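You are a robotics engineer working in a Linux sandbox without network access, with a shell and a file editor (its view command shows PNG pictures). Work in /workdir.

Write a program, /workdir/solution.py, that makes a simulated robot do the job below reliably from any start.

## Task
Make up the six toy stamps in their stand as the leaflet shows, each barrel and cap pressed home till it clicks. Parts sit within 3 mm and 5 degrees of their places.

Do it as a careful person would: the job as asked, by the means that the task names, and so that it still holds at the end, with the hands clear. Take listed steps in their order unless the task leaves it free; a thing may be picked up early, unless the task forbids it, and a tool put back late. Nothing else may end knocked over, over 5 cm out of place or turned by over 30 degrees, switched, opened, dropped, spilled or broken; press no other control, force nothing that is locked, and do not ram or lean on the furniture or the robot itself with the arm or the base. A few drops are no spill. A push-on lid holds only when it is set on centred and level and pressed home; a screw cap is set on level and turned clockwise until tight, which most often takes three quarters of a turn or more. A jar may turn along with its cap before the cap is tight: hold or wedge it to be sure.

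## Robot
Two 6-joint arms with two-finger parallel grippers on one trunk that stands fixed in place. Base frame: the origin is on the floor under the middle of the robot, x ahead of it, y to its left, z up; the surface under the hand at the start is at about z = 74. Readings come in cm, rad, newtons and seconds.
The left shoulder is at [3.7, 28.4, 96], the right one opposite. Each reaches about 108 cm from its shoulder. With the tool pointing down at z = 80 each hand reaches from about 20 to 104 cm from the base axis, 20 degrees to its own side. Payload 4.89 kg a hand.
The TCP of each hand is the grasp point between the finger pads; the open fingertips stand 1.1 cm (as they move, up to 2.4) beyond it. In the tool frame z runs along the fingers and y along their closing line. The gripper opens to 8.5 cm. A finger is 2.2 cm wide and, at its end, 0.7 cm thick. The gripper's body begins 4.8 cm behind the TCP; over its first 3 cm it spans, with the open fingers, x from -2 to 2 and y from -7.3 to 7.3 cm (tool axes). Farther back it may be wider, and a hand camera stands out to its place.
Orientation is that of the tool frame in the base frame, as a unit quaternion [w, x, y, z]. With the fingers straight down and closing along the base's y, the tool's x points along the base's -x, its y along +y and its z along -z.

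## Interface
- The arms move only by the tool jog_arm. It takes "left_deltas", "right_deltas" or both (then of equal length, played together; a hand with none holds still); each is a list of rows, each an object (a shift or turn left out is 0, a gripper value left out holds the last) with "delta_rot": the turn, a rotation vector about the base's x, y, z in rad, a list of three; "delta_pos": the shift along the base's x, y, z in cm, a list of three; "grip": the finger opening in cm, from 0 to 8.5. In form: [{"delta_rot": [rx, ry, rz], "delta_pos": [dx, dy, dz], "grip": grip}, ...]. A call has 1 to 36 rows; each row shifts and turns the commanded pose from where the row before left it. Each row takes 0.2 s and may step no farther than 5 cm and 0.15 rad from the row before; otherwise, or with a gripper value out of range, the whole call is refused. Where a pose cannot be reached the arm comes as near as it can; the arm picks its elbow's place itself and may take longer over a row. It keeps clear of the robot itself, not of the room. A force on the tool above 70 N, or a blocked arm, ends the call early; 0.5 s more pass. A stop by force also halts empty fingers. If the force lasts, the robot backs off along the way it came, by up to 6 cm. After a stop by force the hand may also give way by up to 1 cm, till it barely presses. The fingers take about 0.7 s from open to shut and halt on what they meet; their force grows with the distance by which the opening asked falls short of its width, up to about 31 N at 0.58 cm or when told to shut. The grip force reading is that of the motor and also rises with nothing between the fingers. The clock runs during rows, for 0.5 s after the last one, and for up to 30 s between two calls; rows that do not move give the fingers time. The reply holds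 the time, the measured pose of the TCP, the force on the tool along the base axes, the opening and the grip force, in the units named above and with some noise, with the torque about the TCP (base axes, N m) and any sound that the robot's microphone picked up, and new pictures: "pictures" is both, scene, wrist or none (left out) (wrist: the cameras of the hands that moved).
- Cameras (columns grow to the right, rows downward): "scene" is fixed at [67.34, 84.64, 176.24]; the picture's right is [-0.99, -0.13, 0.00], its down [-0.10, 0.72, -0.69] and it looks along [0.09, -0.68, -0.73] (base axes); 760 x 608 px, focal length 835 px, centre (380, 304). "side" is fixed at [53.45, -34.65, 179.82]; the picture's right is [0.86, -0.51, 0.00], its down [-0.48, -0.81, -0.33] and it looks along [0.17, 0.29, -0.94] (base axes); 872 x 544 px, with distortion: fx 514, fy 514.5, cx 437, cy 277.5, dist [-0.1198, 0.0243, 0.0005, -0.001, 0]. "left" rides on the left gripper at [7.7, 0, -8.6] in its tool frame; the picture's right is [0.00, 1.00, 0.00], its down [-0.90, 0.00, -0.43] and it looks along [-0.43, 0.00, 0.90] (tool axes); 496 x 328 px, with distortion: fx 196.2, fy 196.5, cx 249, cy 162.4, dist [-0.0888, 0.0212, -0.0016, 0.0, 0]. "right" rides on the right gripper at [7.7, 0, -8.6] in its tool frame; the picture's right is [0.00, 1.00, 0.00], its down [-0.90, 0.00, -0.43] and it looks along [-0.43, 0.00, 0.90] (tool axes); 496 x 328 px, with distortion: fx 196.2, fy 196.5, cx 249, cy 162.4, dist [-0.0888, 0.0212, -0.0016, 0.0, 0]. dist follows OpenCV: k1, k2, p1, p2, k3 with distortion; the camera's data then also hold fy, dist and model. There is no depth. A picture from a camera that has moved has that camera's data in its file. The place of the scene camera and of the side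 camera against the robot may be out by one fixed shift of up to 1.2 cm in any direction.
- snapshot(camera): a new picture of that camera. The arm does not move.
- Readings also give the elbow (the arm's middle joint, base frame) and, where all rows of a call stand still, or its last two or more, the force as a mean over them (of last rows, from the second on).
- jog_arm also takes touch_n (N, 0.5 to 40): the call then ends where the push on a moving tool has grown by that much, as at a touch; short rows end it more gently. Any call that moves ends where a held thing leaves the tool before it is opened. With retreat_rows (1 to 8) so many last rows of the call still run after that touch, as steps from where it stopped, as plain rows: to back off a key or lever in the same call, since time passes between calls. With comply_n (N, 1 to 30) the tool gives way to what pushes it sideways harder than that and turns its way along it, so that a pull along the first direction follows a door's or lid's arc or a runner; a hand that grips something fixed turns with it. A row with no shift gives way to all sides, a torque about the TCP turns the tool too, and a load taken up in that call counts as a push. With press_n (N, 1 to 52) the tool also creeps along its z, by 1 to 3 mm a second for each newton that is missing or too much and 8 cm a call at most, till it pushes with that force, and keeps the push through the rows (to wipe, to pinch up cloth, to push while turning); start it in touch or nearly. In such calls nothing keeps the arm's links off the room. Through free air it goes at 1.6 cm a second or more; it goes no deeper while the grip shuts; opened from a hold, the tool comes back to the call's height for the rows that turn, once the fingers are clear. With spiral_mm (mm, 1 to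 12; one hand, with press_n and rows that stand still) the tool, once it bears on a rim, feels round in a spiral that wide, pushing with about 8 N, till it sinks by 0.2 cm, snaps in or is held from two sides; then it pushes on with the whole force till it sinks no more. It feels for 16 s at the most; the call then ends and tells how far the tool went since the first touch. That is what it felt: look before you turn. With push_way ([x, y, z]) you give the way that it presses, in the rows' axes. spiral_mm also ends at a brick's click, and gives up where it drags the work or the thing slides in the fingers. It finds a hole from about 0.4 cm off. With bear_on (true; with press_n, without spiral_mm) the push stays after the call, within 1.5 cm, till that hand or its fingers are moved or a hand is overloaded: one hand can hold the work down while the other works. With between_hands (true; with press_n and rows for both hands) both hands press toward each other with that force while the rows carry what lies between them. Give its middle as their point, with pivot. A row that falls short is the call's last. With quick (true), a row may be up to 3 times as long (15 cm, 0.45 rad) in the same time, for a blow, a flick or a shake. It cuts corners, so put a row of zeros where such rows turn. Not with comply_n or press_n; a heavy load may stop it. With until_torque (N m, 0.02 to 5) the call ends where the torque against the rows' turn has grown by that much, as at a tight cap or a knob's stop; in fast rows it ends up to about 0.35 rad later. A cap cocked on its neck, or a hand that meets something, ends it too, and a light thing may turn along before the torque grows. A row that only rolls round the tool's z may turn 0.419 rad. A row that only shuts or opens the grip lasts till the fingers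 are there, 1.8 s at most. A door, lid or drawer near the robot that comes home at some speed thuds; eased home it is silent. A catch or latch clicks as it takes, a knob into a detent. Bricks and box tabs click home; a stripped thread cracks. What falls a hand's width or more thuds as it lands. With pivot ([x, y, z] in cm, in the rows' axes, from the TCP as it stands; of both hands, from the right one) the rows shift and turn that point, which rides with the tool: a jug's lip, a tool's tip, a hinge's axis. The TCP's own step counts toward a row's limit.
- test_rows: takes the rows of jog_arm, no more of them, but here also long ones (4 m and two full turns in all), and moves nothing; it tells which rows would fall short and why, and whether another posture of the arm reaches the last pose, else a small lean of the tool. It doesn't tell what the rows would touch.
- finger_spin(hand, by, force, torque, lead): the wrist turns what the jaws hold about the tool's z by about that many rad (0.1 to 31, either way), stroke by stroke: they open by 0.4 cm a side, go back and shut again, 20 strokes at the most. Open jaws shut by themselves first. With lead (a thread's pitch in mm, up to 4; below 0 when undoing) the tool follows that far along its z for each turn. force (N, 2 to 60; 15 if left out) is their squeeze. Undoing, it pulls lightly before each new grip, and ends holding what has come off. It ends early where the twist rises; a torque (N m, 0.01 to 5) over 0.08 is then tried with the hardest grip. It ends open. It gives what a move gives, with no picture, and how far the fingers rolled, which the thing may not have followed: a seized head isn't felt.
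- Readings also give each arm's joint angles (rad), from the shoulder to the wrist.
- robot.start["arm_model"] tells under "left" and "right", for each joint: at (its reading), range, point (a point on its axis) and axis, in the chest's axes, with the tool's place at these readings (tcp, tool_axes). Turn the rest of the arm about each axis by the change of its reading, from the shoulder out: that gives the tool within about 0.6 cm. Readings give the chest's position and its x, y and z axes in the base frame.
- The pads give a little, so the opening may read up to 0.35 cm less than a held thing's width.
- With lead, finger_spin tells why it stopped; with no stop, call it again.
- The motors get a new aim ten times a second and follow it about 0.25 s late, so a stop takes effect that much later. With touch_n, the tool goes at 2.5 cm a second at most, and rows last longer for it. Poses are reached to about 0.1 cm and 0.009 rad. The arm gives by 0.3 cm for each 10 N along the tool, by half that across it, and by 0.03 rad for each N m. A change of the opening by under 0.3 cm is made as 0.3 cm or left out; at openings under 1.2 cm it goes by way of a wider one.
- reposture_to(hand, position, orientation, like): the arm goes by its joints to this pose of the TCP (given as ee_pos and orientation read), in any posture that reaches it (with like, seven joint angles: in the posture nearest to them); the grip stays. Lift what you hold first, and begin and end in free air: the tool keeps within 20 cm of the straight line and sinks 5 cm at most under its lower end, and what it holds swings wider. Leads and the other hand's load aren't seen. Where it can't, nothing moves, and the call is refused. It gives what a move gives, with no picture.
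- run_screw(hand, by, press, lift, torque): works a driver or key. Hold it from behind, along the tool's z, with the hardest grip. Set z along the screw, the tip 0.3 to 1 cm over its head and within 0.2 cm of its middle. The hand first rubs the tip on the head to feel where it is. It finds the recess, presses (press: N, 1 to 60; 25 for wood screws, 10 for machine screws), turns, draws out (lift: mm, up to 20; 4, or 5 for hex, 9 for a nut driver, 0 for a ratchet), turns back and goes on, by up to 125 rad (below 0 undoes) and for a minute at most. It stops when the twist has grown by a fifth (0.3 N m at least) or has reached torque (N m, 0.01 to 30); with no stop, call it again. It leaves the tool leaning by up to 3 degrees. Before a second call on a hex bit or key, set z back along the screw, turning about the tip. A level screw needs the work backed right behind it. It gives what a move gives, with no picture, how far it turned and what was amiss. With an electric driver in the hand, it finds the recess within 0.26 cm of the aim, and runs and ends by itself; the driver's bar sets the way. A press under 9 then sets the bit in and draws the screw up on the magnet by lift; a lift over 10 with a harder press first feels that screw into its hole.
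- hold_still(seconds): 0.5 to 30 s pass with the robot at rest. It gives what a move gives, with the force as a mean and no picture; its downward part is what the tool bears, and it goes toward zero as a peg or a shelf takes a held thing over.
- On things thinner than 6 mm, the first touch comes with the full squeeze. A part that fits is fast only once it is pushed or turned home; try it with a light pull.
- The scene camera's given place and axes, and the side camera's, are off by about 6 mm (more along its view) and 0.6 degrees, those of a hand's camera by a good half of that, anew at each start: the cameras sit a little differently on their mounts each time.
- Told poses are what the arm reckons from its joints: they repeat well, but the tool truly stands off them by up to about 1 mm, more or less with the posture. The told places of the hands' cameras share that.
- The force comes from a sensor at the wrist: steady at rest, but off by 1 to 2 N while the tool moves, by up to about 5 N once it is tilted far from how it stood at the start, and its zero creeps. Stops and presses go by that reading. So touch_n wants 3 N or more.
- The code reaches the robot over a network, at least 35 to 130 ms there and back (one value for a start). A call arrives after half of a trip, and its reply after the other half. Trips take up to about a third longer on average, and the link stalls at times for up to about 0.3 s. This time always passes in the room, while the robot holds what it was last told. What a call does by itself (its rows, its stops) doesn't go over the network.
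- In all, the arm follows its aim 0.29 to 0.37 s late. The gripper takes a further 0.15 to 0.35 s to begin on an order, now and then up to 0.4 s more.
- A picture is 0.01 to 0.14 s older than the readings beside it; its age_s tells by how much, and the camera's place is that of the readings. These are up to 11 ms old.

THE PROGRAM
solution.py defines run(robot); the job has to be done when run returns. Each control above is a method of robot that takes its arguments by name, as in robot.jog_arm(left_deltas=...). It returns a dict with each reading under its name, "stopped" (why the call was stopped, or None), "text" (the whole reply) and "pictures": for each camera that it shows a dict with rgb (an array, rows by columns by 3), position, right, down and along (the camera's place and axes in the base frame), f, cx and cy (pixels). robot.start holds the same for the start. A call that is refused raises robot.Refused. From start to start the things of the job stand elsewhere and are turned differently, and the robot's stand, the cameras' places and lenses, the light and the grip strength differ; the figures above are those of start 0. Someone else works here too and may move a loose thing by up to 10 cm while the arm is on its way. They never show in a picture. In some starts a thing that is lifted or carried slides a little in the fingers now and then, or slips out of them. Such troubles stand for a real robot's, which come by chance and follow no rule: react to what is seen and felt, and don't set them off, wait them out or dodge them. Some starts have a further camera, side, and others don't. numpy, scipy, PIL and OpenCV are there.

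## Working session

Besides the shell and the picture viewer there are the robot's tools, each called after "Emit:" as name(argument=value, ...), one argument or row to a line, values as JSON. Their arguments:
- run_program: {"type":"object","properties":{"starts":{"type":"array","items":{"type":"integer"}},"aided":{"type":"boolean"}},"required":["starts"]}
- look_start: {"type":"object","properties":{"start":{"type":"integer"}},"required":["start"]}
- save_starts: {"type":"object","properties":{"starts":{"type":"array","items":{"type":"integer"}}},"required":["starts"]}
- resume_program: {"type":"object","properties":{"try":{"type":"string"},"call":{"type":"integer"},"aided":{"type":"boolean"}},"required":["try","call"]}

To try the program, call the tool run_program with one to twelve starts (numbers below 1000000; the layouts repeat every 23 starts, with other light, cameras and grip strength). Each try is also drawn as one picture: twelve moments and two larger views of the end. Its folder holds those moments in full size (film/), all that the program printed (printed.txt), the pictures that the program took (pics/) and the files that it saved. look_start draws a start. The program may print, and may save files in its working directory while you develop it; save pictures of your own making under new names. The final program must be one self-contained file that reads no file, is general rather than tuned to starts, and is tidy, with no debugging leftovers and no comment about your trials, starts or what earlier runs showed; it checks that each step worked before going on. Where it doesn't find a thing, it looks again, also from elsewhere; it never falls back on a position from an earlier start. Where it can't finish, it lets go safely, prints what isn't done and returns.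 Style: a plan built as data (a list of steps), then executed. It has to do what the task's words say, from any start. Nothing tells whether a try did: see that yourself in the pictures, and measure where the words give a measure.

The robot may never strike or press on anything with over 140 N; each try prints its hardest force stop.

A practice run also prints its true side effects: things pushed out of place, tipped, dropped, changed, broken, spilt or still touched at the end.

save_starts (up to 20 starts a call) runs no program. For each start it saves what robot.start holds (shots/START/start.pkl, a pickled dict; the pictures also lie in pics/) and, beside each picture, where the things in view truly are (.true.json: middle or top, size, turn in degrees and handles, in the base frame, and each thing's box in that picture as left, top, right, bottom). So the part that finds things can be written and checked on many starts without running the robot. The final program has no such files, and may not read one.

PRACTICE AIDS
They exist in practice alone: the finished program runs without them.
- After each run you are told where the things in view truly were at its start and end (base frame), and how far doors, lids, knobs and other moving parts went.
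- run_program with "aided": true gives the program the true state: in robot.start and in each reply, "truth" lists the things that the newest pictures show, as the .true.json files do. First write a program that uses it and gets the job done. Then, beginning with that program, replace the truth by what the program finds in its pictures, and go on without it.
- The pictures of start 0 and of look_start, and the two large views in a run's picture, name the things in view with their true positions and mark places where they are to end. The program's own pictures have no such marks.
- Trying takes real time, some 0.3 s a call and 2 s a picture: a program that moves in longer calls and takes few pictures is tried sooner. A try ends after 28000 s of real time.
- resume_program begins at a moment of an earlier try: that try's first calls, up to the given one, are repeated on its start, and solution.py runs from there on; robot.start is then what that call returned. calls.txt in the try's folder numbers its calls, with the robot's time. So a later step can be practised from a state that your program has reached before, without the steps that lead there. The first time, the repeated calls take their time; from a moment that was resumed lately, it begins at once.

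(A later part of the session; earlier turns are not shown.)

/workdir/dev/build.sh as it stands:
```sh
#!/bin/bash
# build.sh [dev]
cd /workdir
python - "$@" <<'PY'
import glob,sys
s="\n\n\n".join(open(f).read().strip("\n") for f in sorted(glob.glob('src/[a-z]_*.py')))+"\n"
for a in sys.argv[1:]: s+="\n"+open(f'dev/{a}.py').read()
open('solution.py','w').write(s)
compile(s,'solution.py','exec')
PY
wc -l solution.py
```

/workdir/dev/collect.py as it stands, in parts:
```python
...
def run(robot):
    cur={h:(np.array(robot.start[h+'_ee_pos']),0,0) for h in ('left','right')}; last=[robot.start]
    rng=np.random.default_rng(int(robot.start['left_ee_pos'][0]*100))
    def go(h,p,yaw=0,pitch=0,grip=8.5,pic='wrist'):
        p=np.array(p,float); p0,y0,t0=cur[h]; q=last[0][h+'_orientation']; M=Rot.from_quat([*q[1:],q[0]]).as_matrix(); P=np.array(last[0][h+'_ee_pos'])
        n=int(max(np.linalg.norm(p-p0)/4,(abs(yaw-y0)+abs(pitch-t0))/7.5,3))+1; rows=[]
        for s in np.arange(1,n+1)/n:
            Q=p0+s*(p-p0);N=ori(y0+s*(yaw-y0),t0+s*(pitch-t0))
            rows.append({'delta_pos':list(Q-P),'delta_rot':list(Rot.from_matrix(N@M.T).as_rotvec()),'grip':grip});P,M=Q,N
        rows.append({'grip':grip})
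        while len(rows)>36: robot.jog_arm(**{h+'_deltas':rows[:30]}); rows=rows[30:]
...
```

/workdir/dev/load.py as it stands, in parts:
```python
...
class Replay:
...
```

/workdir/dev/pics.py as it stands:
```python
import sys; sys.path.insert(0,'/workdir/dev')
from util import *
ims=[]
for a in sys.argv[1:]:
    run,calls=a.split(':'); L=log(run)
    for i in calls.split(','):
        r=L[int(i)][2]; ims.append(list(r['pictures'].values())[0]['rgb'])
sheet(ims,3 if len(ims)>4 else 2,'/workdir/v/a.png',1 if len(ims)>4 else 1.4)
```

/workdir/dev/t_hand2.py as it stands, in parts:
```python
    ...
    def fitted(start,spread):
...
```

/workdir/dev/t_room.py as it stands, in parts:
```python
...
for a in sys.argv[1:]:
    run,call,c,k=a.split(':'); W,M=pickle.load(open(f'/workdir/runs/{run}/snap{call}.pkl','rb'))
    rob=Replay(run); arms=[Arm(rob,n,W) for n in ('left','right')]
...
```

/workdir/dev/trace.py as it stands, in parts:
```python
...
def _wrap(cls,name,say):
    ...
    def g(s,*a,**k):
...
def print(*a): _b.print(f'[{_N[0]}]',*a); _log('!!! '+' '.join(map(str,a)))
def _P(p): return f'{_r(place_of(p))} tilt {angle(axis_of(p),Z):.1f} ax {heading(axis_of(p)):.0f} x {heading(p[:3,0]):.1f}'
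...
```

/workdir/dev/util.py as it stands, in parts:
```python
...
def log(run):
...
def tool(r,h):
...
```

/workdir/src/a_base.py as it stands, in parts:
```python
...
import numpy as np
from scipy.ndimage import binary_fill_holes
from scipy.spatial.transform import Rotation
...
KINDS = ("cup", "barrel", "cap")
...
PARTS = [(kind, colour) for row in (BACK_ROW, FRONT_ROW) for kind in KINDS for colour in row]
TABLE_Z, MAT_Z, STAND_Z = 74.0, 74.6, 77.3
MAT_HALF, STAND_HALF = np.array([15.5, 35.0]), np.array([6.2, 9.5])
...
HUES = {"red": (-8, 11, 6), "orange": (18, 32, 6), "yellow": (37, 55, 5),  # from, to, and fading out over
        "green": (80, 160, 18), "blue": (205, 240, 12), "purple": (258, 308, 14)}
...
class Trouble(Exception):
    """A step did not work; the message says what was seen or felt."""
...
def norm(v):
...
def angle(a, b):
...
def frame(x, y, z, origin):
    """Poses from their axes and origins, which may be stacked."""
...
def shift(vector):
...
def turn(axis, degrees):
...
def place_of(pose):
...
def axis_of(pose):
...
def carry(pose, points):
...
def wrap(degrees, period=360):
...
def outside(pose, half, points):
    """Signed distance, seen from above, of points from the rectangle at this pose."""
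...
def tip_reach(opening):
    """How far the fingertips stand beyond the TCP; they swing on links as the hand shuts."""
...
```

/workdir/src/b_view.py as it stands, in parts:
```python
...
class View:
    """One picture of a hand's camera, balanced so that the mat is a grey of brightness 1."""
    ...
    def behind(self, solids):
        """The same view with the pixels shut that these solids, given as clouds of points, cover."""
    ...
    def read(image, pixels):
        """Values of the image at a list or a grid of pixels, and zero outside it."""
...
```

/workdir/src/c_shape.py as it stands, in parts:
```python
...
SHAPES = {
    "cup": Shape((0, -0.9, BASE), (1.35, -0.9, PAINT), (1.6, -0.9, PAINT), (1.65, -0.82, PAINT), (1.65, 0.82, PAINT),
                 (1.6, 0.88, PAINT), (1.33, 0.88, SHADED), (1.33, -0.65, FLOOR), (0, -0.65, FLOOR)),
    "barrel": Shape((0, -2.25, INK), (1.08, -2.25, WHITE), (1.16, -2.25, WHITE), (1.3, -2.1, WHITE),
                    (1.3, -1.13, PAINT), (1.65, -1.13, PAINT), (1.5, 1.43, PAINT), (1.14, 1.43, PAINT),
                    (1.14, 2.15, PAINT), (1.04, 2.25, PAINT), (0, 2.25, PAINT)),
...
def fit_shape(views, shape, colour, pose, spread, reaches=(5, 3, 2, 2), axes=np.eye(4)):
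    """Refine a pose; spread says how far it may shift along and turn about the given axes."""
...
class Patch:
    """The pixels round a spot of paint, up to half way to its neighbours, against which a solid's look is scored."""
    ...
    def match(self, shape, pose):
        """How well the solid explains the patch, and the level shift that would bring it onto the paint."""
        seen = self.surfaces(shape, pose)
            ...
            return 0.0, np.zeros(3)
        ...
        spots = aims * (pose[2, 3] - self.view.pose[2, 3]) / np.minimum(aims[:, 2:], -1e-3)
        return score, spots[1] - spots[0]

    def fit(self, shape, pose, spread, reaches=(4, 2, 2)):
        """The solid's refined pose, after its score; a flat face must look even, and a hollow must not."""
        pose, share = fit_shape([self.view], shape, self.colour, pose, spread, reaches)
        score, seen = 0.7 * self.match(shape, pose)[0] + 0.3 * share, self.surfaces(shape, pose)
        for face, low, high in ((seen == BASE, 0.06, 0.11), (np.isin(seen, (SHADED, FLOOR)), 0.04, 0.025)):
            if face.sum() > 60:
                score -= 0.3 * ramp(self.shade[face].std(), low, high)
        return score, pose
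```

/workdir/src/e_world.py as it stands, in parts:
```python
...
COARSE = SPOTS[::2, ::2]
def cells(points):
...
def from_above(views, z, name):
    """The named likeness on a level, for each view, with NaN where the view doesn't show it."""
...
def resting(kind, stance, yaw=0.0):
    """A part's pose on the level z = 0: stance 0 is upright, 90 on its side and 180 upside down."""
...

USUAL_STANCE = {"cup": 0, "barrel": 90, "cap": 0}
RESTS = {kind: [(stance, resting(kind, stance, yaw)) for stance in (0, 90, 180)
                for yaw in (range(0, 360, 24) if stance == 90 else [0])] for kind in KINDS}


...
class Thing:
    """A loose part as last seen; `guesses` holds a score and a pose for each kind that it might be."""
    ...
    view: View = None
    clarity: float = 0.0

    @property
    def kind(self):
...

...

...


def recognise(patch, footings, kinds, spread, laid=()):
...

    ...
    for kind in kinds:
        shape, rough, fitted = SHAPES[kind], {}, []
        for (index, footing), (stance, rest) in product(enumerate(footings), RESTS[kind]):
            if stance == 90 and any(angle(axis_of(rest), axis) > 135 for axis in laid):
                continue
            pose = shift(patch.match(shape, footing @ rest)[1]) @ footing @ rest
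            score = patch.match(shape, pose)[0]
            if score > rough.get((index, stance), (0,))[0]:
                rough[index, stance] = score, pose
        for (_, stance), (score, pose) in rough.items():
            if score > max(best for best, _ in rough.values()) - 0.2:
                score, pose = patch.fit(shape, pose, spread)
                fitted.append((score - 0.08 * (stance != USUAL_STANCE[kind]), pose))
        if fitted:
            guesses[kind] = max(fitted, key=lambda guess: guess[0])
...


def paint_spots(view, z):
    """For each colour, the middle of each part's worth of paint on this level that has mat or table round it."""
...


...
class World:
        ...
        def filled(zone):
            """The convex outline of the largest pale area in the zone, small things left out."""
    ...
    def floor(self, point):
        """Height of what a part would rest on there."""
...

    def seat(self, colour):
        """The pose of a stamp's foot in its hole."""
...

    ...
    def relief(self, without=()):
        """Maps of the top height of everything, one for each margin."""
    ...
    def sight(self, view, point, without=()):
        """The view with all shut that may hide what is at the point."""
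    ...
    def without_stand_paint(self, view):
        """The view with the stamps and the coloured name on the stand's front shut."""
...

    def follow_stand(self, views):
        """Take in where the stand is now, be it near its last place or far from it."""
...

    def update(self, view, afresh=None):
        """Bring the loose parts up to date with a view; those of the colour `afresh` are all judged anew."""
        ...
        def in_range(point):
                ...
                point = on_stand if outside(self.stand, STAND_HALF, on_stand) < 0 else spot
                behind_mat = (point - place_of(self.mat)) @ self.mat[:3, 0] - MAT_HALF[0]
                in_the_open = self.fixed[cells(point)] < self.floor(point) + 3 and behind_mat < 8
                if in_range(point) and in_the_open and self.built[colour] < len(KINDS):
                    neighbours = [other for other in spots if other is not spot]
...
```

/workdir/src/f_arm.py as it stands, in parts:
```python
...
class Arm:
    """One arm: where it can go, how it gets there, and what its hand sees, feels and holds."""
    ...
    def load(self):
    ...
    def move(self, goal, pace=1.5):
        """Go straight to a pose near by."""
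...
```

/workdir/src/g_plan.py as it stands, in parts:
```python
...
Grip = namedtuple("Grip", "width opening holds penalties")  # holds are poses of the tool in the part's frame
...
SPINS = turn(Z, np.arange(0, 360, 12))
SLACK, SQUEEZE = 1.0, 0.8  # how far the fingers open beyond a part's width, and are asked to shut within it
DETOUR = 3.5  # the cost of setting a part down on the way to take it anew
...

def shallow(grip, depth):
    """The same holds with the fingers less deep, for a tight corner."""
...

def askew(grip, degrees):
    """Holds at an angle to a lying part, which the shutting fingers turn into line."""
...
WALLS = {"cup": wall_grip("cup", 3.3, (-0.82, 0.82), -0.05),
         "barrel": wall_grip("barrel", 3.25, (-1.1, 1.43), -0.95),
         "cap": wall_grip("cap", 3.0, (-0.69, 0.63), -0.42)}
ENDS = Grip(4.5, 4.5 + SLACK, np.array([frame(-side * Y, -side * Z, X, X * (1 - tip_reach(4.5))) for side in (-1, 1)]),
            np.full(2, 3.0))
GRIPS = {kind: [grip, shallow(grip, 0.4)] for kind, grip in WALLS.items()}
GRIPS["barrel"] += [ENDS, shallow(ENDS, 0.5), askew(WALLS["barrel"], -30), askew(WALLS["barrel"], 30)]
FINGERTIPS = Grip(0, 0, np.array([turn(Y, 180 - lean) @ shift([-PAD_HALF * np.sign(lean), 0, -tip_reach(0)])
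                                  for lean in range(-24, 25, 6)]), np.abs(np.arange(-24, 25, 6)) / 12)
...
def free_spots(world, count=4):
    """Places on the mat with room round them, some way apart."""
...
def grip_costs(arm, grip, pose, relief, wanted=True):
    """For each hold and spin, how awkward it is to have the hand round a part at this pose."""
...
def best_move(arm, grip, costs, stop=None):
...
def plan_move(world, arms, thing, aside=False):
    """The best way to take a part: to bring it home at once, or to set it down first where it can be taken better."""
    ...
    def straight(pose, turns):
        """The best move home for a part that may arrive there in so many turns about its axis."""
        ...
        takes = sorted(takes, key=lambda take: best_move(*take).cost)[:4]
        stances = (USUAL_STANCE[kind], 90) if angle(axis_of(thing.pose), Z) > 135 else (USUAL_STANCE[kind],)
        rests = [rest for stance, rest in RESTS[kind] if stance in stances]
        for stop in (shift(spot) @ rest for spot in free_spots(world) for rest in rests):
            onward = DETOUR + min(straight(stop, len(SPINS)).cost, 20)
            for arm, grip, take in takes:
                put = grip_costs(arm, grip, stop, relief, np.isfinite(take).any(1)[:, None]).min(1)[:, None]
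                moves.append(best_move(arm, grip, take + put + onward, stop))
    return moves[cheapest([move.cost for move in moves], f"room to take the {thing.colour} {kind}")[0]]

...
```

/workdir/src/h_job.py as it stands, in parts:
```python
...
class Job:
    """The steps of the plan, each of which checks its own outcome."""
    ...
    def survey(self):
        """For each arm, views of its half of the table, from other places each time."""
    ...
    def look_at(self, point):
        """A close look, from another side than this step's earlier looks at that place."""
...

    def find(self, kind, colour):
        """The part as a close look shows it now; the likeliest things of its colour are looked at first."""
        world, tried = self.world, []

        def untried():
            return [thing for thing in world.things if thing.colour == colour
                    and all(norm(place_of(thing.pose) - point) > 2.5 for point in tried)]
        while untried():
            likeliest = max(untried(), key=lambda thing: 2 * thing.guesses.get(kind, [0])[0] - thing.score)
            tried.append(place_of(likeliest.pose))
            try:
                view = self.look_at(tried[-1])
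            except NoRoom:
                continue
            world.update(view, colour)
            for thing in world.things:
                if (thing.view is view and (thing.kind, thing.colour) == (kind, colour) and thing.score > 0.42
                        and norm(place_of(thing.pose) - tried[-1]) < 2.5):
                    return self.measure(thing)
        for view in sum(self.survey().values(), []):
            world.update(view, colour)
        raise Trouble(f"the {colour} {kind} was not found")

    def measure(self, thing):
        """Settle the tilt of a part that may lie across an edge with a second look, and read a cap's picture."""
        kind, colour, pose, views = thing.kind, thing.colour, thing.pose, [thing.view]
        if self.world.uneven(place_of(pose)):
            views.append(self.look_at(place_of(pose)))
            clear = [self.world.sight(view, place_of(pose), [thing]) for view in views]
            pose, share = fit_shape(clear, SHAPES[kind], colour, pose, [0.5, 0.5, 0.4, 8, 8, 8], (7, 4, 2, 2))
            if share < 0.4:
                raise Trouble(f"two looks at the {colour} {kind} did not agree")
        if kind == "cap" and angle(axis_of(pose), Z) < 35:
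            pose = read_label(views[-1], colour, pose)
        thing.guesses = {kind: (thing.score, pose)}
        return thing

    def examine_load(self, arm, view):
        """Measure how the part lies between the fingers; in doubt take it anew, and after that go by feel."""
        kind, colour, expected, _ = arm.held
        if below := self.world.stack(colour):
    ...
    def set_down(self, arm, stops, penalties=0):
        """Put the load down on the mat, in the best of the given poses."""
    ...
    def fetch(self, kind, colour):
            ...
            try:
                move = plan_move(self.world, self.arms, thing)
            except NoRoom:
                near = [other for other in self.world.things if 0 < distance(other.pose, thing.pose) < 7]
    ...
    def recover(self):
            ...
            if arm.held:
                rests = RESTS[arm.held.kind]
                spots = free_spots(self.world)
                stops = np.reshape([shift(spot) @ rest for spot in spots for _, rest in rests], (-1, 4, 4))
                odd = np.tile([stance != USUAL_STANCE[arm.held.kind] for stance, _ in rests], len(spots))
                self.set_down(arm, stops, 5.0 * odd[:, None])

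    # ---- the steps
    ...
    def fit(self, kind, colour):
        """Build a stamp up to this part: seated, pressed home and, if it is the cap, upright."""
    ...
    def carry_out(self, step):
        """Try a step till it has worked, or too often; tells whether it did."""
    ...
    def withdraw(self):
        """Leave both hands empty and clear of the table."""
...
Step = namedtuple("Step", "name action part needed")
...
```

```bash
cd /workdir; cp -r src /tmp/src_019; python - <<'E'
def sub(f,a,b):
    s=open(f).read(); assert s.count(a)==1,(f,a,s.count(a)); open(f,'w').write(s.replace(a,b))
G='/workdir/src/g_plan.py'
sub(G,'''def shallow(grip, depth):''','''def end_grip(kind):
    """Holds on the two ends of a lying part; a hollow one is taken so only in need."""
    width = 2 * SHAPES[kind].half
    holds = [frame(-side * Y, -side * Z, X, X * (1 - tip_reach(width))) for side in (-1, 1)]
    return Grip(width, width + SLACK, np.array(holds), np.full(2, 3.0 if kind == "barrel" else 8.0))


def shallow(grip, depth):''')
sub(G,'''def askew(grip, degrees):''','''def off_centre(grip, offset):
    """The squarest of the holds with the pads to one side, for a part that lies against a wall."""
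    square = np.abs(wrap(angle(axis_of(grip.holds), Z), 90)) < 20
    return grip._replace(holds=grip.holds[square] @ shift(X * offset), penalties=grip.penalties[square] + 4)


def askew(grip, degrees):''')
sub(G,'''ENDS = Grip(4.5, 4.5 + SLACK, np.array([frame(-side * Y, -side * Z, X, X * (1 - tip_reach(4.5))) for side in (-1, 1)]),
            np.full(2, 3.0))
GRIPS = {kind: [grip, shallow(grip, 0.4)] for kind, grip in WALLS.items()}
GRIPS["barrel"] += [ENDS, shallow(ENDS, 0.5), askew(WALLS["barrel"], -30), askew(WALLS["barrel"], 30)]
''','''GRIPS = {kind: [variant for grip in (WALLS[kind], end_grip(kind))
                for variant in (grip, shallow(grip, 0.45), off_centre(grip, -0.6), off_centre(grip, 0.6))]
         for kind in KINDS}
GRIPS["barrel"] += [askew(WALLS["barrel"], -30), askew(WALLS["barrel"], 30)]
''')
sub(G,'''        stances = (USUAL_STANCE[kind], 90) if angle(axis_of(thing.pose), Z) > 135 else (USUAL_STANCE[kind],)
        rests = [rest for stance, rest in RESTS[kind] if stance in stances]
        for stop in (shift(spot) @ rest for spot in free_spots(world) for rest in rests):
            onward = DETOUR + min(straight(stop, len(SPINS)).cost, 20)
            for arm, grip, take in takes:
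                put = grip_costs(arm, grip, stop, relief, np.isfinite(take).any(1)[:, None]).min(1)[:, None]
                moves.append(best_move(arm, grip, take + put + onward, stop))
''','''        for stance in STANCES[kind]:
            for stop in (shift(spot) @ rest for spot in free_spots(world) for rest in RESTS[kind][stance]):
                onward = DETOUR + min(straight(stop, len(SPINS)).cost, 20)
                for arm, grip, take in takes:
                    put = grip_costs(arm, grip, stop, relief, np.isfinite(take).any(1)[:, None]).min(1)[:, None]
                    moves.append(best_move(arm, grip, take + put + onward, stop))
            if any(move.cost < np.inf for move in moves):
                break
''')
W='/workdir/src/e_world.py'
sub(W,'''USUAL_STANCE = {"cup": 0, "barrel": 90, "cap": 0}
RESTS = {kind: [(stance, resting(kind, stance, yaw)) for stance in (0, 90, 180)
                for yaw in (range(0, 360, 24) if stance == 90 else [0])] for kind in KINDS}
''','''STANCES = {"cup": (0, 90, 180), "barrel": (90, 0, 180), "cap": (0, 90, 180)}  # the usual one first
RESTS = {kind: {stance: [resting(kind, stance, yaw) for yaw in (range(0, 360, 24) if stance == 90 else [0])]
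                for stance in STANCES[kind]} for kind in KINDS}
''')
sub(W,'''        shape, rough, fitted = SHAPES[kind], {}, []
        for (index, footing), (stance, rest) in product(enumerate(footings), RESTS[kind]):
            if stance == 90 and any(angle(axis_of(rest), axis) > 135 for axis in laid):
                continue
            pose = shift(patch.match(shape, footing @ rest)[1]) @ footing @ rest
            score = patch.match(shape, pose)[0]
            if score > rough.get((index, stance), (0,))[0]:
                rough[index, stance] = score, pose
        for (_, stance), (score, pose) in rough.items():
            if score > max(best for best, _ in rough.values()) - 0.2:
                score, pose = patch.fit(shape, pose, spread)
                fitted.append((score - 0.08 * (stance != USUAL_STANCE[kind]), pose))
''','''        shape, rough, fitted = SHAPES[kind], [], []
        for footing, stance in product(footings, STANCES[kind]):
            poses = [footing @ rest for rest in RESTS[kind][stance]
                     if stance != 90 or all(angle(axis_of(rest), axis) <= 135 for axis in laid)]
            poses = [shift(patch.match(shape, pose)[1]) @ pose for pose in poses]
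            scores = [patch.match(shape, pose)[0] for pose in poses]
            rough.append((max(scores), stance, poses[np.argmax(scores)]))
        for score, stance, pose in rough:
            if score > max(0, max(best for best, _, _ in rough) - 0.2):
                score, pose = patch.fit(shape, pose, spread)
                fitted.append((score - 0.08 * (stance != STANCES[kind][0]), pose))
''')
H='/workdir/src/h_job.py'
sub(H,'''                rests = RESTS[arm.held.kind]
                spots = free_spots(self.world)
                stops = np.reshape([shift(spot) @ rest for spot in spots for _, rest in rests], (-1, 4, 4))
                odd = np.tile([stance != USUAL_STANCE[arm.held.kind] for stance, _ in rests], len(spots))
                self.set_down(arm, stops, 5.0 * odd[:, None])
''','''                ranked = [(rank, shift(spot) @ rest) for spot in free_spots(self.world)
                          for rank, rests in enumerate(RESTS[arm.held.kind].values()) for rest in rests]
                stops = np.reshape([stop for _, stop in ranked], (-1, 4, 4))
                self.set_down(arm, stops, np.array([5.0 * rank for rank, _ in ranked])[:, None])
''')
E
grep -n USUAL src/*.py; OMP_NUM_THREADS=1 python dev/t_room.py 019_start300:253:orange:cap 019_start321:294:yellow:cap 019_start307:180:orange:barrel 019_start306:618:purple:cap | grep -v '^   [0-9]'
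```

```text
019_start300:253:orange:cap [94.08  4.75 75.29] rel stand [ 9.43  4.55 -2.01] built [3, 2, 2, 0, 0, 0]
  plan 27.3 left (array([73.75, 13.5 , 75.29]), np.float64(180.0)) 1.8
019_start321:294:yellow:cap [87.48 -4.88 75.24] rel stand [ 7.71 -0.09 -2.06] built [3, 3, 2, 0, 0, 0]
  plan 27.4 right (array([ 72.5 , -20.25,  75.29]), np.float64(180.0)) 2.4
019_start307:180:orange:barrel [88.1   6.48 76.18] rel stand [ 8.4   6.37 -1.12] built [2, 1, 1, 0, 0, 0]
  plan 14.9 left (array([85.  , 19.75, 76.18]), np.float64(93.4)) 1.7
019_start306:618:purple:cap [80.05 -5.7  78.02] rel stand [0.31 4.15 0.72] built [3, 3, 3, 3, 3, 2]
   there is no room to take the purple cap 1.9
```

```bash
cd /workdir; python - <<'E'
def sub(f,a,b):
    s=open(f).read(); assert s.count(a)==1,(f,a,s.count(a)); open(f,'w').write(s.replace(a,b))
W='/workdir/src/e_world.py'
sub('/workdir/src/a_base.py','import binary_fill_holes','import binary_fill_holes, gaussian_filter')
sub(W,'''def paint_spots(view, z):''','''def fit_propped(views, kind, colour, point):
    """The pose, at any tilt, that best explains the paint that the views show round a point, after its score."""
    shape, patches, fits = SHAPES[kind], [Patch(view, colour, point) for view in views], []
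    for tilt, count in ((0, 1), (45, 6), (90, 8), (135, 6), (180, 1)):
        for yaw, rise in product(np.arange(count) * 360 / count, (-0.5, 0.5)):
            start = shift(point + Z * rise) @ turn(Z, yaw) @ turn(Y, tilt)
            pose, share = fit_shape(views, shape, colour, start, [1, 1, 1, 20, 20, 20], (9, 7, 5, 3, 2))
            fits.append((np.mean([patch.judge(shape, pose, share) for patch in patches]), pose))
    return max(fits, key=lambda fit: fit[0])


def paint_spots(view, z):''')
sub(W,'''    def seat(self, colour):''','''    def in_the_open(self, points):
        """Whether paint there would be neither on the leaflet nor in the tray."""
        behind_mat = (points[..., :2] - self.mat[:2, 3]) @ self.mat[:2, 0] - MAT_HALF[0]
        return (self.fixed[cells(points)] < TABLE_Z + 3) & (behind_mat < 8)

    def seat(self, colour):''')
sub(W,'''                behind_mat = (point - place_of(self.mat)) @ self.mat[:3, 0] - MAT_HALF[0]
                in_the_open = self.fixed[cells(point)] < self.floor(point) + 3 and behind_mat < 8
                if in_range(point) and in_the_open and self.built[colour] < len(KINDS):''','''                if in_range(point) and self.in_the_open(point) and self.built[colour] < len(KINDS):''')
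sub(W,'''    def follow_stand(self, views):''','''    def stray_paint(self, views, kind, colour):
        """The point where the views agree best on paint that the other parts of this colour do not account for."""
        others = {thing.kind: thing.pose for thing in sorted(self.things, key=lambda thing: thing.score)
                  if thing.colour == colour and thing.kind != kind}
        hulls = [carry(pose, SHAPES[other].hull * 1.2) for other, pose in others.items()]
        views = [self.without_stand_paint(view).behind(hulls) for view in views]
        levels = np.arange(TABLE_Z, STAND_Z + 6, 0.7)
        maps = (from_above(views, z, colour) for z in levels)
        votes = gaussian_filter([seen.filled(0).sum(0) / (seen.count(0) + 1) for seen in maps], (1.2, 1.6, 1.6))
        level, *cell = np.unravel_index(np.argmax(votes * self.in_the_open(COARSE)), votes.shape)
        return np.r_[COARSE[tuple(cell)], levels[level]]

    def follow_stand(self, views):''')
C='/workdir/src/c_shape.py'
sub(C,'''    def fit(self, shape, pose, spread, reaches=(4, 2, 2)):
        """The solid's refined pose, after its score; a flat face must look even, and a hollow must not."""
        pose, share = fit_shape([self.view], shape, self.colour, pose, spread, reaches)
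        score, seen''','''    def judge(self, shape, pose, share):
        """The score of a fitted pose; a flat face must look even, and a hollow must not."""
        score, seen''')
sub(C,'''        return score, pose
''' if open(C).read().endswith('\n') else '''        return score, pose''','''        return score

    def fit(self, shape, pose, spread, reaches=(4, 2, 2)):
        """The solid's refined pose, after its score."""
        pose, share = fit_shape([self.view], shape, self.colour, pose, spread, reaches)
        return self.judge(shape, pose, share), pose
''')
E
cat > dev/t_stray.py <<'E'
exec(open('/workdir/dev/load.py').read())
import time
np.set_printoptions(suppress=True,precision=2,linewidth=170)
for run,snap,c,k,far,near in (('019_start319',147,'orange','cup',range(96,138),(104,96)),('019_start311',188,'orange','barrel',range(155,179),(148,144)),('019_start311',188,'orange','barrel',range(195,219),(146,150)),('019_start306',577,'purple','cap',range(544,568),(615,617)),('019_start306',577,'purple','cap',range(580,604),(539,617))):
    W,M=pickle.load(open(f'/workdir/runs/{run}/snap{snap}.pkl','rb')); L=log(run)
    def V(i):
        r=L[i][2]; h=list(r['pictures'])[0]; return View(r['pictures'][h],tool(r,h),r[h+'_gripper_width'],M[h][0],W.mat,M[h][1])
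    vs=[V(i) for i in far if L[i][2].get('pictures')][-12:]; t=time.time(); p=W.stray_paint(vs,k,c)
    tr=[x for i in near for x in L[i][2]['truth'] if x['name'].startswith(c) and x['name'].endswith(k)]
    print(run,p,round(time.time()-t,1),[(x['centre'],x.get('tilt')) for x in tr[:1]])
    ns=[V(i) for i in near]; p=W.stray_paint(vs+ns,k,c); t=time.time()
    W.things=[x for x in W.things if x.colour!=c or norm(place_of(x.pose)-p)>2.5]
    s,P=fit_propped([W.sight(W.without_stand_paint(v),p) for v in ns],k,c,p); print('   ',p,'->',round(s,2),place_of(P),angle(axis_of(P),Z).round(1),round(time.time()-t,1))
    W.things.append(Thing(c,{k:(s,P)})); arms=[Arm(Replay(run),n,W) for n in ('left','right')]
    try: m=plan_move(W,arms,W.things[-1]); print('    plan',round(m.cost,1),m.arm.name,m.stop is not None)
    except NoRoom as e: print('   ',e)
E
OMP_NUM_THREADS=1 python dev/t_stray.py
```

```text
019_start319 [86.   9.  76.1] 1.2 [([85.8, 9.2, 76.4], 129)]
    [86.   9.  76.1] -> 0.92 [85.85  9.13 76.51] 130.1 1.6
    plan 9.7 left True
019_start311 [86.5 50.5 74. ] 1.2 [([82.9, -11.0, 79.5], 0)]
    [86.5 50.5 74. ] -> 0.0 [86.5 50.5 73.5] 0.0 0.4
    there is no room to take the orange barrel
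019_start311 [81.  43.5 74. ] 1.1 [([82.9, -11.0, 79.5], 0)]
    [81.  43.5 74. ] -> 0.0 [81.  43.5 73.5] 0.0 0.4
    there is no room to take the orange barrel
019_start306 [101.   -9.   78.2] 1.4 []
    [101.   -9.   78.2] -> 0.46 [100.89  -8.92  77.88] 94.9 2.3
    plan 28.8 right True
019_start306 [102.   -9.   77.5] 1.4 []
    [102.   -9.   77.5] -> 0.38 [102.36  -9.21  77.42] 87.0 1.9
    plan 33.0 right True
```

```bash
cd /workdir; python dev/pics.py 019_start311:165,205 019_start306:541,565
```

```text
(no output)
```

View /workdir/v/a.png

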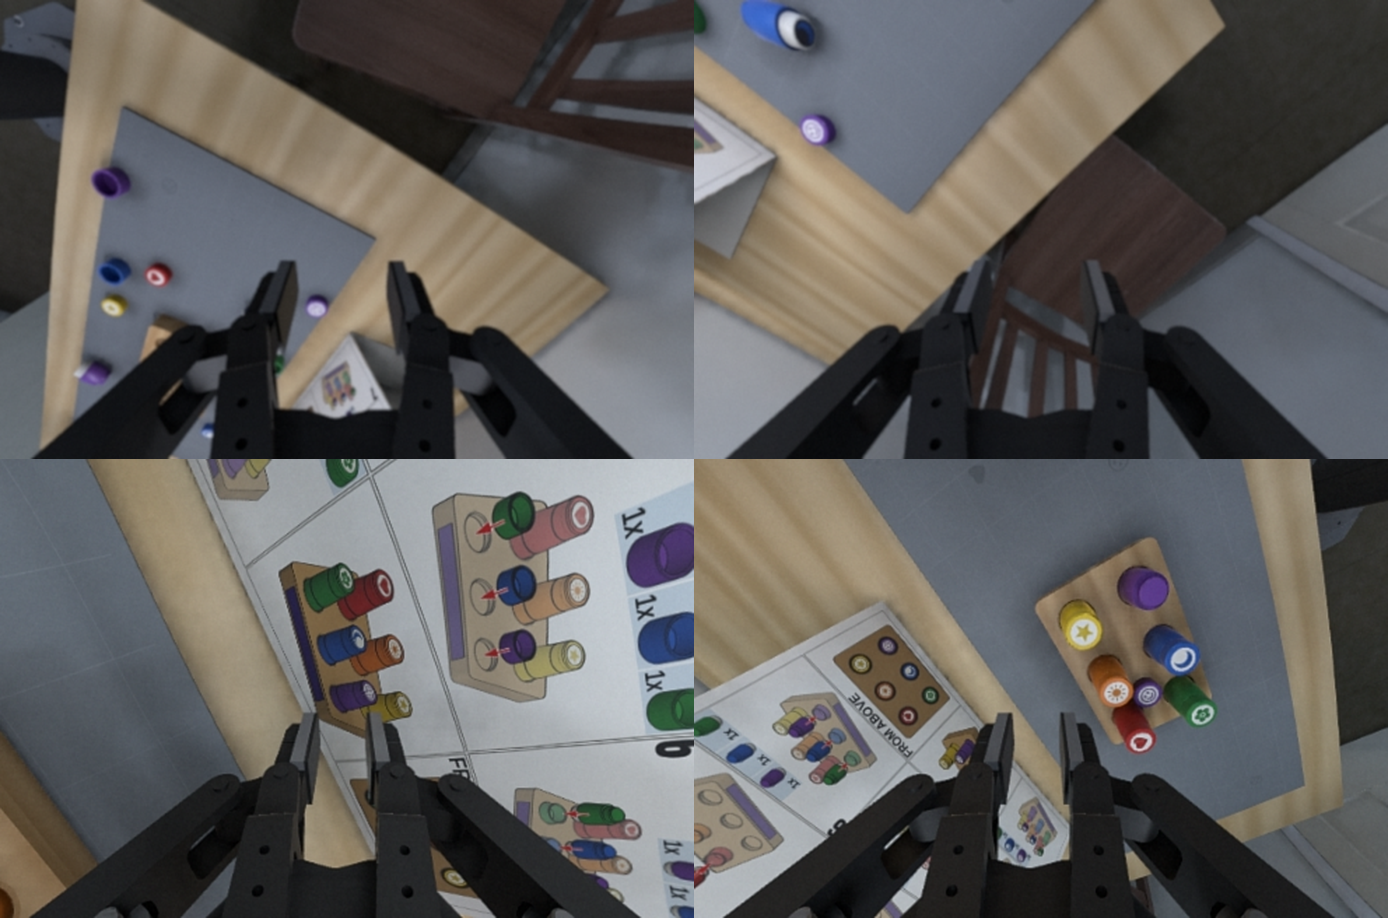

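```bash
cd /workdir; python - <<'E'
def sub(f,a,b):
    s=open(f).read(); assert s.count(a)==1,(f,a,s.count(a)); open(f,'w').write(s.replace(a,b))
W='/workdir/src/e_world.py'
sub(W,'votes * self.in_the_open(COARSE))','votes * (outside(self.mat, MAT_HALF, COARSE) < 1))')
sub(W,'''        """The point where the views agree best on paint that the other parts of this colour do not account for."""''','''        """The point over the mat where the views agree best on paint that no other part accounts for."""''')
sub(W,'''    def in_the_open(self, points):
        """Whether paint there would be neither on the leaflet nor in the tray."""
        behind_mat = (points[..., :2] - self.mat[:2, 3]) @ self.mat[:2, 0] - MAT_HALF[0]
        return (self.fixed[cells(points)] < TABLE_Z + 3) & (behind_mat < 8)
''','''    def in_the_open(self, point):
        """Whether paint there would be neither on the leaflet nor in the tray."""
        behind_mat = (point - place_of(self.mat)) @ self.mat[:3, 0] - MAT_HALF[0]
        return self.fixed[cells(point)] < TABLE_Z + 3 and behind_mat < 8
''')
E
OMP_NUM_THREADS=1 python dev/t_stray.py
```

```text
019_start319 [86.   9.  76.1] 1.2 [([85.8, 9.2, 76.4], 129)]
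    [86.   9.  76.1] -> 0.92 [85.85  9.13 76.51] 130.1 1.6
    plan 9.7 left True
019_start311 [ 83.5 -11.   81. ] 1.1 [([82.9, -11.0, 79.5], 0)]
    [ 83. -11.  81.] -> 0.74 [ 83.26 -11.18  79.55] 19.7 2.1
    plan 1.6 right False
019_start311 [ 83.5 -11.   81. ] 1.2 [([82.9, -11.0, 79.5], 0)]
    [ 83.  -11.   81.7] -> 0.89 [ 82.85 -11.17  79.56] 5.3 2.6
    plan 1.1 right False
019_start306 [79.5 -6.  77.5] 1.3 []
    [79.5 -6.  77.5] -> 0.8 [80.13 -5.62 78.16] 10.7 1.8
    there is no room to take the purple cap
019_start306 [79.5 -6.  77.5] 1.3 []
    [79.5 -6.  77.5] -> 0.89 [80.22 -5.53 77.8 ] 13.3 1.6
    there is no room to take the purple cap
```

```bash
cd /workdir; python - <<'E'
def sub(f,a,b):
    s=open(f).read(); assert s.count(a)==1,(f,a,s.count(a)); open(f,'w').write(s.replace(a,b))
W='/workdir/src/e_world.py'; H='/workdir/src/h_job.py'
sub(W,'''        level, *cell = np.unravel_index(np.argmax(votes * (outside(self.mat, MAT_HALF, COARSE) < 1)), votes.shape)
''','''        votes *= outside(self.mat, MAT_HALF, COARSE) < 1
        if votes.max() < 0.1:
            raise Trouble(f"the {colour} {kind} was not found")
        level, *cell = np.unravel_index(votes.argmax(), votes.shape)
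''')
sub(W,'''    clarity: float = 0.0
''','''    clarity: float = 0.0
    propped: bool = False  # whether it rests on something other than a level, so that its pose is only rough
''')
s=open(H).read(); a=s.index('    def find(self, kind, colour):'); b=s.index('    def measure(self, thing):')
s=s[:a]+'''    def find(self, kind, colour):
        """The part as close looks show it now; if it is at no known place, the table is surveyed anew."""
        tried = []
        if thing := self.find_resting(kind, colour, tried):
            return thing
        views = sum(self.survey().values(), [])
        for view in views:
            self.world.update(view, colour)
        return self.find_resting(kind, colour, tried) or self.find_propped(kind, colour, views)

    def find_resting(self, kind, colour, tried):
        """Look at the things of this colour, the likeliest first, till one is the part; adds to the places tried."""
        world = self.world
        while untried := [thing for thing in world.things if thing.colour == colour
                          and all(norm(place_of(thing.pose) - point) > 2.5 for point in tried)]:
            likeliest = max(untried, key=lambda thing: 2 * thing.guesses.get(kind, [0])[0] - thing.score)
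            tried.append(place_of(likeliest.pose))
            try:
                view = self.look_at(tried[-1])
            except NoRoom:
                continue
            world.update(view, colour)
            for thing in world.things:
                if (thing.view is view and (thing.kind, thing.colour) == (kind, colour) and thing.score > 0.42
                        and norm(place_of(thing.pose) - tried[-1]) < 2.5):
                    return self.measure(thing)
        return None

    def find_propped(self, kind, colour, views):
        """Find a part that leans on something or lies on top of it, by its paint and from three sides."""
        world = self.world
        point = world.stray_paint(views, kind, colour)
        close = [world.without_stand_paint(self.look_at(point)) for _ in range(3)]
        world.things = [thing for thing in world.things
                        if thing.colour != colour or norm((place_of(thing.pose) - point)[:2]) > 2.5]
        score, pose = fit_propped([world.sight(view, point) for view in close], kind, colour, point)
        if score < 0.55:
            raise Trouble(f"the {colour} paint at {point.round()} does not look like the {kind}")
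        world.things.append(Thing(colour, {kind: (score, pose)}, close[-1], propped=True))
        return world.things[-1]

'''+s[b:]
open(H,'w').write(s)
sub(H,'move = plan_move(self.world, self.arms, thing)\n','move = plan_move(self.world, self.arms, thing, aside=thing.propped)\n')
E
cat > dev/mk_resume.py <<'E'
# mk_resume.py run:snapcall:colour:kind ... -> dev/hook_resume.py ; the state is chosen by the clock of robot.start
exec(open('/workdir/dev/load.py').read())
import zlib,base64
S={}
for a in sys.argv[1:]:
    run,call,c,k=a.split(':'); W,M=pickle.load(open(f'/workdir/runs/{run}/snap{call}.pkl','rb')); r=log(run)[int(call)-1][2]
    S[a]=dict(at=r['left_ee_pos']+r['right_ee_pos'],mat=W.mat.tolist(),stand=W.stand.tolist(),fixed=W.fixed.astype(np.float16).tobytes(),built=W.built,part=(k,c),
      things=[(t.colour,{q:(float(s),p.tolist()) for q,(s,p) in t.guesses.items()},float(t.clarity)) for t in W.things],M={h:(m.tolist(),g.tolist()) for h,(m,g) in M.items()})
open('/workdir/dev/hook_resume.py','w').write('''
# ---- development: go on from a saved state ----
import zlib as _z,base64 as _64,pickle as _p
_S=_p.loads(_z.decompress(_64.b64decode(%r)))
def run(robot):
    s=min(_S.values(),key=lambda s:norm(np.array(s['at'])-np.r_[robot.start['left_ee_pos'],robot.start['right_ee_pos']]))
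    job=Job(robot); W=job.world; W.mat,W.stand,W.built=np.array(s['mat']),np.array(s['stand']),s['built']
    W.fixed=np.frombuffer(s['fixed'],np.float16).reshape(W.fixed.shape).astype(np.float32)
    W.things=[Thing(c,{k:(v,np.array(p)) for k,(v,p) in g.items()},1,cl) for c,g,cl in s['things']]
    for a in job.arms: a.mount,a.grey=np.array(s['M'][a.name][0]),np.array(s['M'][a.name][1],np.float32)
    job.pressed={(k,c) for c in HUES for k in KINDS[:W.built[c]]}
    i=PARTS.index(s['part'])
    for p in PARTS[i:i+1]: print(p,job.carry_out(Step(str(p),Job.fit,p,True)))
    job.withdraw()
'''%base64.b64encode(zlib.compress(pickle.dumps(S))))
E
python dev/mk_resume.py 019_start300:253:orange:cap 019_start321:294:yellow:cap 019_start307:180:orange:barrel 019_start319:104:orange:cup 019_start311:146:orange:barrel; cat >> dev/trace.py <<'E'
_wrap(Job,'find_propped',lambda s,o,k,c,v:f'{c} {k} {o.score:.2f} {_P(o.pose)}')
E
dev/build.sh trace hook_resume rec; for a in 300:252 321:293 307:179 319:103 311:145; do grep -n "^ *${a#*:}\b" runs/019_start${a%:*}/calls.txt | cut -c1-100; done; head -3 runs/019_start300/calls.txt | cut -c1-120
```

```text
1816 solution.py
252:252 652.0 s jog_arm
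293:293 752.8 s jog_arm
179:179 480.7 s jog_arm
103:103 274.7 s jog_arm
145:145 363.6 s jog_arm
1 3.2 s jog_arm
2 6.1 s jog_arm
3 7.1 s jog_arm
```

Emit:
resume_program(
  try="019_start319",
  call=103,
  aided=true,
)

```text
start 319: the program ran to its end; ended at 465 s after 69 calls; force stops 0; side effects: none; picture: runs/020_start319/film.png
truly, at the start (base frame, cm): red dust cup middle [80.3, 22.0, 75.5], turned 147.0 degrees; orange dust cup middle [72.5, 23.0, 75.5], turned -112.0 degrees; yellow dust cup middle [69.0, -40.2, 75.4], turned -118.0 degrees; green dust cup middle [87.6, 19.1, 75.5], turned -2.0 degrees; blue dust cup middle [73.8, 5.4, 75.5], turned -4.0 degrees; purple dust cup middle [83.7, 9.0, 75.5], turned 158.0 degrees; red stamp barrel middle [96.5, -11.0, 76.2], turned -176.0 degrees; red picture cap middle [71.8, 15.7, 75.3], turned 147.0 degrees; orange stamp barrel middle [88.9, -28.2, 76.2], turned 48.0 degrees; orange picture cap middle [67.7, 4.6, 75.2], turned -3.0 degrees; yellow stamp barrel middle [72.4, -5.1, 76.2], turned -86.0 degrees; yellow picture cap middle [97.0, 6.2, 75.3], turned -71.0 degrees; green stamp barrel middle [98.5, -5.3, 76.2], turned 118.0 degrees; green picture cap middle [79.9, -36.6, 75.3], turned 60.0 degrees; blue stamp barrel middle [78.0, 10.3, 76.2], turned -79.0 degrees; blue picture cap middle [95.5, -40.7, 75.1], turned -56.0 degrees
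truly, at the end (base frame, cm): red dust cup middle [87.8, 1.4, 77.5], turned 133.0 degrees; orange dust cup middle [87.8, -4.8, 77.5], turned 150.0 degrees; yellow dust cup middle [69.0, -40.2, 75.4], turned -118.0 degrees; green dust cup middle [87.6, 19.1, 75.5], turned -2.0 degrees; blue dust cup middle [73.8, 5.4, 75.5], turned -4.0 degrees; purple dust cup middle [83.7, 9.0, 75.5], turned 157.0 degrees; red stamp barrel middle [96.5, -11.0, 76.2], turned -176.0 degrees; red picture cap middle [71.8, 15.7, 75.3], turned 147.0 degrees; orange stamp barrel middle [88.9, -28.2, 76.2], turned 48.0 degrees; orange picture cap middle [67.7, 4.6, 75.2], turned -3.0 degrees; yellow stamp barrel middle [72.4, -5.1, 76.2], turned -86.0 degrees; yellow picture cap middle [97.0, 6.2, 75.3], turned -71.0 degrees; green stamp barrel middle [74.7, -19.8, 76.2], turned 119.0 degrees; green picture cap middle [79.9, -36.6, 75.3], turned 60.0 degrees; blue stamp barrel middle [78.0, 10.3, 76.2], turned -79.0 degrees; blue picture cap middle [95.5, -40.7, 75.1], turned -56.0 degrees
[68] ('cup', 'orange') True
```

Emit:
resume_program(
  try="019_start311",
  call=145,
  aided=true,
)

```text
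start 311: the program ran to its end; ended at 539 s after 69 calls; force stops 0; side effects: none; picture: runs/021_start311/film.png
truly, at the start (base frame, cm): red dust cup middle [82.3, 23.2, 75.5], turned -48.0 degrees; orange dust cup middle [77.3, 13.5, 75.5], turned 73.0 degrees; yellow dust cup middle [85.9, -36.4, 75.5], turned -91.0 degrees; green dust cup middle [91.8, 4.2, 75.5], turned -30.0 degrees; blue dust cup middle [66.7, 9.4, 75.5], turned -68.0 degrees; purple dust cup middle [64.4, 21.9, 75.5], turned -144.0 degrees; red stamp barrel middle [99.3, -30.1, 75.6], turned -148.0 degrees; red picture cap middle [72.1, 11.9, 75.3], turned 96.0 degrees; orange stamp barrel middle [63.7, -7.6, 76.2], turned 128.0 degrees; orange picture cap middle [94.8, -18.3, 75.1], turned 1.0 degrees; yellow stamp barrel middle [65.3, -38.3, 76.2], turned 47.0 degrees; yellow picture cap middle [67.4, 2.9, 75.3], turned 90.0 degrees; green stamp barrel middle [73.9, -27.2, 76.2], turned 76.0 degrees; green picture cap middle [82.2, -17.7, 75.3], turned -37.0 degrees; blue stamp barrel middle [86.0, 11.8, 76.2], turned 20.0 degrees; blue picture cap middle [88.7, -21.8, 75.3], turned -59.0 degrees
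truly, at the end (base frame, cm): red dust cup middle [82.8, 1.4, 77.5], turned -59.0 degrees; orange dust cup middle [82.9, -4.8, 77.5], turned 60.0 degrees; yellow dust cup middle [82.9, -11.0, 77.5], turned -91.0 degrees; green dust cup middle [91.8, 4.2, 75.5], turned -30.0 degrees; blue dust cup middle [66.7, 9.4, 75.5], turned -68.0 degrees; purple dust cup middle [64.4, 21.9, 75.5], turned -144.0 degrees; red stamp barrel middle [82.8, 1.4, 79.6], turned -21.0 degrees; red picture cap middle [72.1, 11.9, 75.3], turned 96.0 degrees; orange stamp barrel middle [82.9, -4.8, 79.6], turned -101.0 degrees; orange picture cap middle [94.8, -18.3, 75.1], turned 2.0 degrees; yellow stamp barrel middle [65.3, -38.3, 76.2], turned 47.0 degrees; yellow picture cap middle [67.4, 2.9, 75.3], turned 90.0 degrees; green stamp barrel middle [73.9, -27.2, 76.2], turned 76.0 degrees; green picture cap middle [82.2, -17.7, 75.3], turned -37.0 degrees; blue stamp barrel middle [86.0, 11.8, 76.2], turned 20.0 degrees; blue picture cap middle [88.7, -21.8, 75.3], turned -59.0 degrees
[68] ('barrel', 'orange') True
```

Emit:
resume_program(
  try="019_start307",
  call=179,
  aided=true,
)

```text
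start 307: the program ran to its end; ended at 574 s after 32 calls; force stops 0; side effects: none; picture: runs/022_start307/film.png
truly, at the start (base frame, cm): red dust cup middle [81.8, 29.0, 75.5], turned -94.0 degrees; orange dust cup middle [76.5, 14.7, 75.5], turned -156.0 degrees; yellow dust cup middle [68.0, -8.4, 75.5], turned 63.0 degrees; green dust cup middle [87.8, 27.9, 75.5], turned -129.0 degrees; blue dust cup middle [64.7, 30.0, 75.5], turned 64.0 degrees; purple dust cup middle [70.0, 23.8, 75.5], turned 95.0 degrees; red stamp barrel middle [79.7, -30.9, 76.2], turned -42.0 degrees; red picture cap middle [69.7, 9.8, 75.3], turned -73.0 degrees; orange stamp barrel middle [93.6, -9.9, 76.2], turned -126.0 degrees; orange picture cap middle [63.7, 1.2, 75.3], turned 124.0 degrees; yellow stamp barrel middle [69.7, -15.8, 76.2], turned -54.0 degrees; yellow picture cap middle [90.2, 9.1, 75.3], turned 70.0 degrees; green stamp barrel middle [65.4, -28.8, 76.2], turned -71.0 degrees; green picture cap middle [93.2, 2.0, 75.3], turned -5.0 degrees; blue stamp barrel middle [69.6, 18.3, 76.2], turned 23.0 degrees; blue picture cap middle [91.5, -35.5, 75.1], turned -153.0 degrees
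truly, at the end (base frame, cm): red dust cup middle [82.8, 6.3, 77.5], turned -107.0 degrees; orange dust cup middle [82.8, 0.2, 77.5], turned -168.0 degrees; yellow dust cup middle [82.8, -6.0, 77.5], turned 61.0 degrees; green dust cup middle [87.8, 27.9, 75.5], turned -129.0 degrees; blue dust cup middle [64.7, 30.0, 75.5], turned 64.0 degrees; purple dust cup middle [70.0, 23.8, 75.5], turned 95.0 degrees; red stamp barrel middle [82.8, 6.3, 79.6], turned -178.0 degrees; red picture cap middle [69.7, 9.8, 75.3], turned -73.0 degrees; orange stamp barrel middle [82.8, 0.2, 79.6], turned -108.0 degrees; orange picture cap middle [63.7, 1.2, 75.3], turned 124.0 degrees; yellow stamp barrel middle [69.7, -15.8, 76.2], turned -54.0 degrees; yellow picture cap middle [67.9, -4.5, 75.3], turned 42.0 degrees; green stamp barrel middle [65.4, -28.8, 76.2], turned -71.0 degrees; green picture cap middle [77.9, 16.2, 75.3], turned 0.0 degrees; blue stamp barrel middle [69.6, 18.3, 76.2], turned 23.0 degrees; blue picture cap middle [91.5, -35.5, 75.1], turned -153.0 degrees
[31] ('barrel', 'orange') True
```

Emit:
resume_program(
  try="019_start300",
  call=252,
  aided=true,
)

```text
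start 300: the program ran to its end; ended at 796 s after 55 calls; force stops 0; side effects: none; picture: runs/023_start300/film.png
truly, at the start (base frame, cm): red dust cup middle [79.2, 27.8, 75.5], turned 114.0 degrees; orange dust cup middle [71.2, 8.7, 75.5], turned -142.0 degrees; yellow dust cup middle [71.0, -5.0, 75.5], turned 41.0 degrees; green dust cup middle [86.3, 22.8, 75.5], turned 11.0 degrees; blue dust cup middle [70.7, 30.0, 75.5], turned -48.0 degrees; purple dust cup middle [96.3, 16.3, 75.5], turned -86.0 degrees; red stamp barrel middle [83.2, -31.7, 76.2], turned 142.0 degrees; red picture cap middle [71.5, 20.5, 75.3], turned -116.0 degrees; orange stamp barrel middle [83.8, -16.4, 76.2], turned 174.0 degrees; orange picture cap middle [97.2, 3.1, 75.3], turned -13.0 degrees; yellow stamp barrel middle [91.3, -15.0, 76.2], turned -24.0 degrees; yellow picture cap middle [89.9, 13.5, 75.3], turned 35.0 degrees; green stamp barrel middle [94.9, -7.6, 76.2], turned -60.0 degrees; green picture cap middle [96.2, -35.8, 75.1], turned -9.0 degrees; blue stamp barrel middle [92.5, 22.3, 76.2], turned 102.0 degrees; blue picture cap middle [77.6, -14.6, 75.3], turned 3.0 degrees
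truly, at the end (base frame, cm): red dust cup middle [87.8, 6.3, 77.5], turned 100.0 degrees; orange dust cup middle [87.8, 0.1, 77.5], turned -147.0 degrees; yellow dust cup middle [87.9, -6.0, 77.5], turned 30.0 degrees; green dust cup middle [86.3, 22.8, 75.5], turned 11.0 degrees; blue dust cup middle [70.7, 30.0, 75.5], turned -48.0 degrees; purple dust cup middle [96.3, 16.3, 75.5], turned -86.0 degrees; red stamp barrel middle [87.8, 6.3, 79.6], turned -87.0 degrees; red picture cap middle [87.8, 6.3, 81.7], turned -90.0 degrees; orange stamp barrel middle [87.8, 0.1, 79.6], turned 119.0 degrees; orange picture cap middle [87.8, 0.1, 81.7], turned -54.0 degrees; yellow stamp barrel middle [87.9, -6.0, 79.6], turned -157.0 degrees; yellow picture cap middle [89.9, 13.5, 75.3], turned 35.0 degrees; green stamp barrel middle [77.4, -21.9, 76.2], turned 39.0 degrees; green picture cap middle [96.2, -35.8, 75.1], turned -10.0 degrees; blue stamp barrel middle [92.4, 22.2, 76.2], turned 162.0 degrees; blue picture cap middle [77.6, -14.6, 75.3], turned 3.0 degrees
[54] ('cap', 'orange') True
```

```bash
cd /workdir; cat > dev/t_tight.py <<'E'
exec(open('/workdir/dev/load.py').read())
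W,M=pickle.load(open(f'/workdir/runs/019_start306/snap618.pkl','rb')); arms=[Arm(Replay('019_start306'),n,W) for n in ('left','right')]
T=[t for t in W.things if t.colour=='purple'and t.pose[0,3]<90][0]; 
for margins in ((0.25,0.6,1.25),(0.0,0.6,1.25)):
    MARGINS=margins; rel=W.relief([T]); g=WALLS['cap']; n=0; out=[]
    for depth in (0,0.45):
      for d in np.arange(-0.6,0.61,0.15):
        for sp in (0,3,6,9):
            g2=shallow(off_centre(g,d),depth); c=min(best_move(a,g2,grip_costs(a,g2,T.pose@turn(Z,sp),rel)).cost for a in arms)
            if c<np.inf: out.append((depth,round(float(d),2),sp,round(float(c),1)))
    print(margins,len(out),out[:12])
E
OMP_NUM_THREADS=1 python dev/t_tight.py
```

```text
(0.25, 0.6, 1.25) 0 []
(0.0, 0.6, 1.25) 32 [(0, -0.45, 6, 12.6), (0, -0.3, 0, 12.6), (0, -0.3, 3, 12.5), (0, -0.3, 6, 12.6), (0, -0.3, 9, 12.6), (0, -0.15, 3, 12.6), (0, -0.15, 6, 12.6), (0, -0.15, 9, 12.7), (0, 0.0, 9, 11.0), (0, 0.15, 3, 11.1), (0, 0.15, 6, 11.0), (0, 0.15, 9, 11.0)]
```

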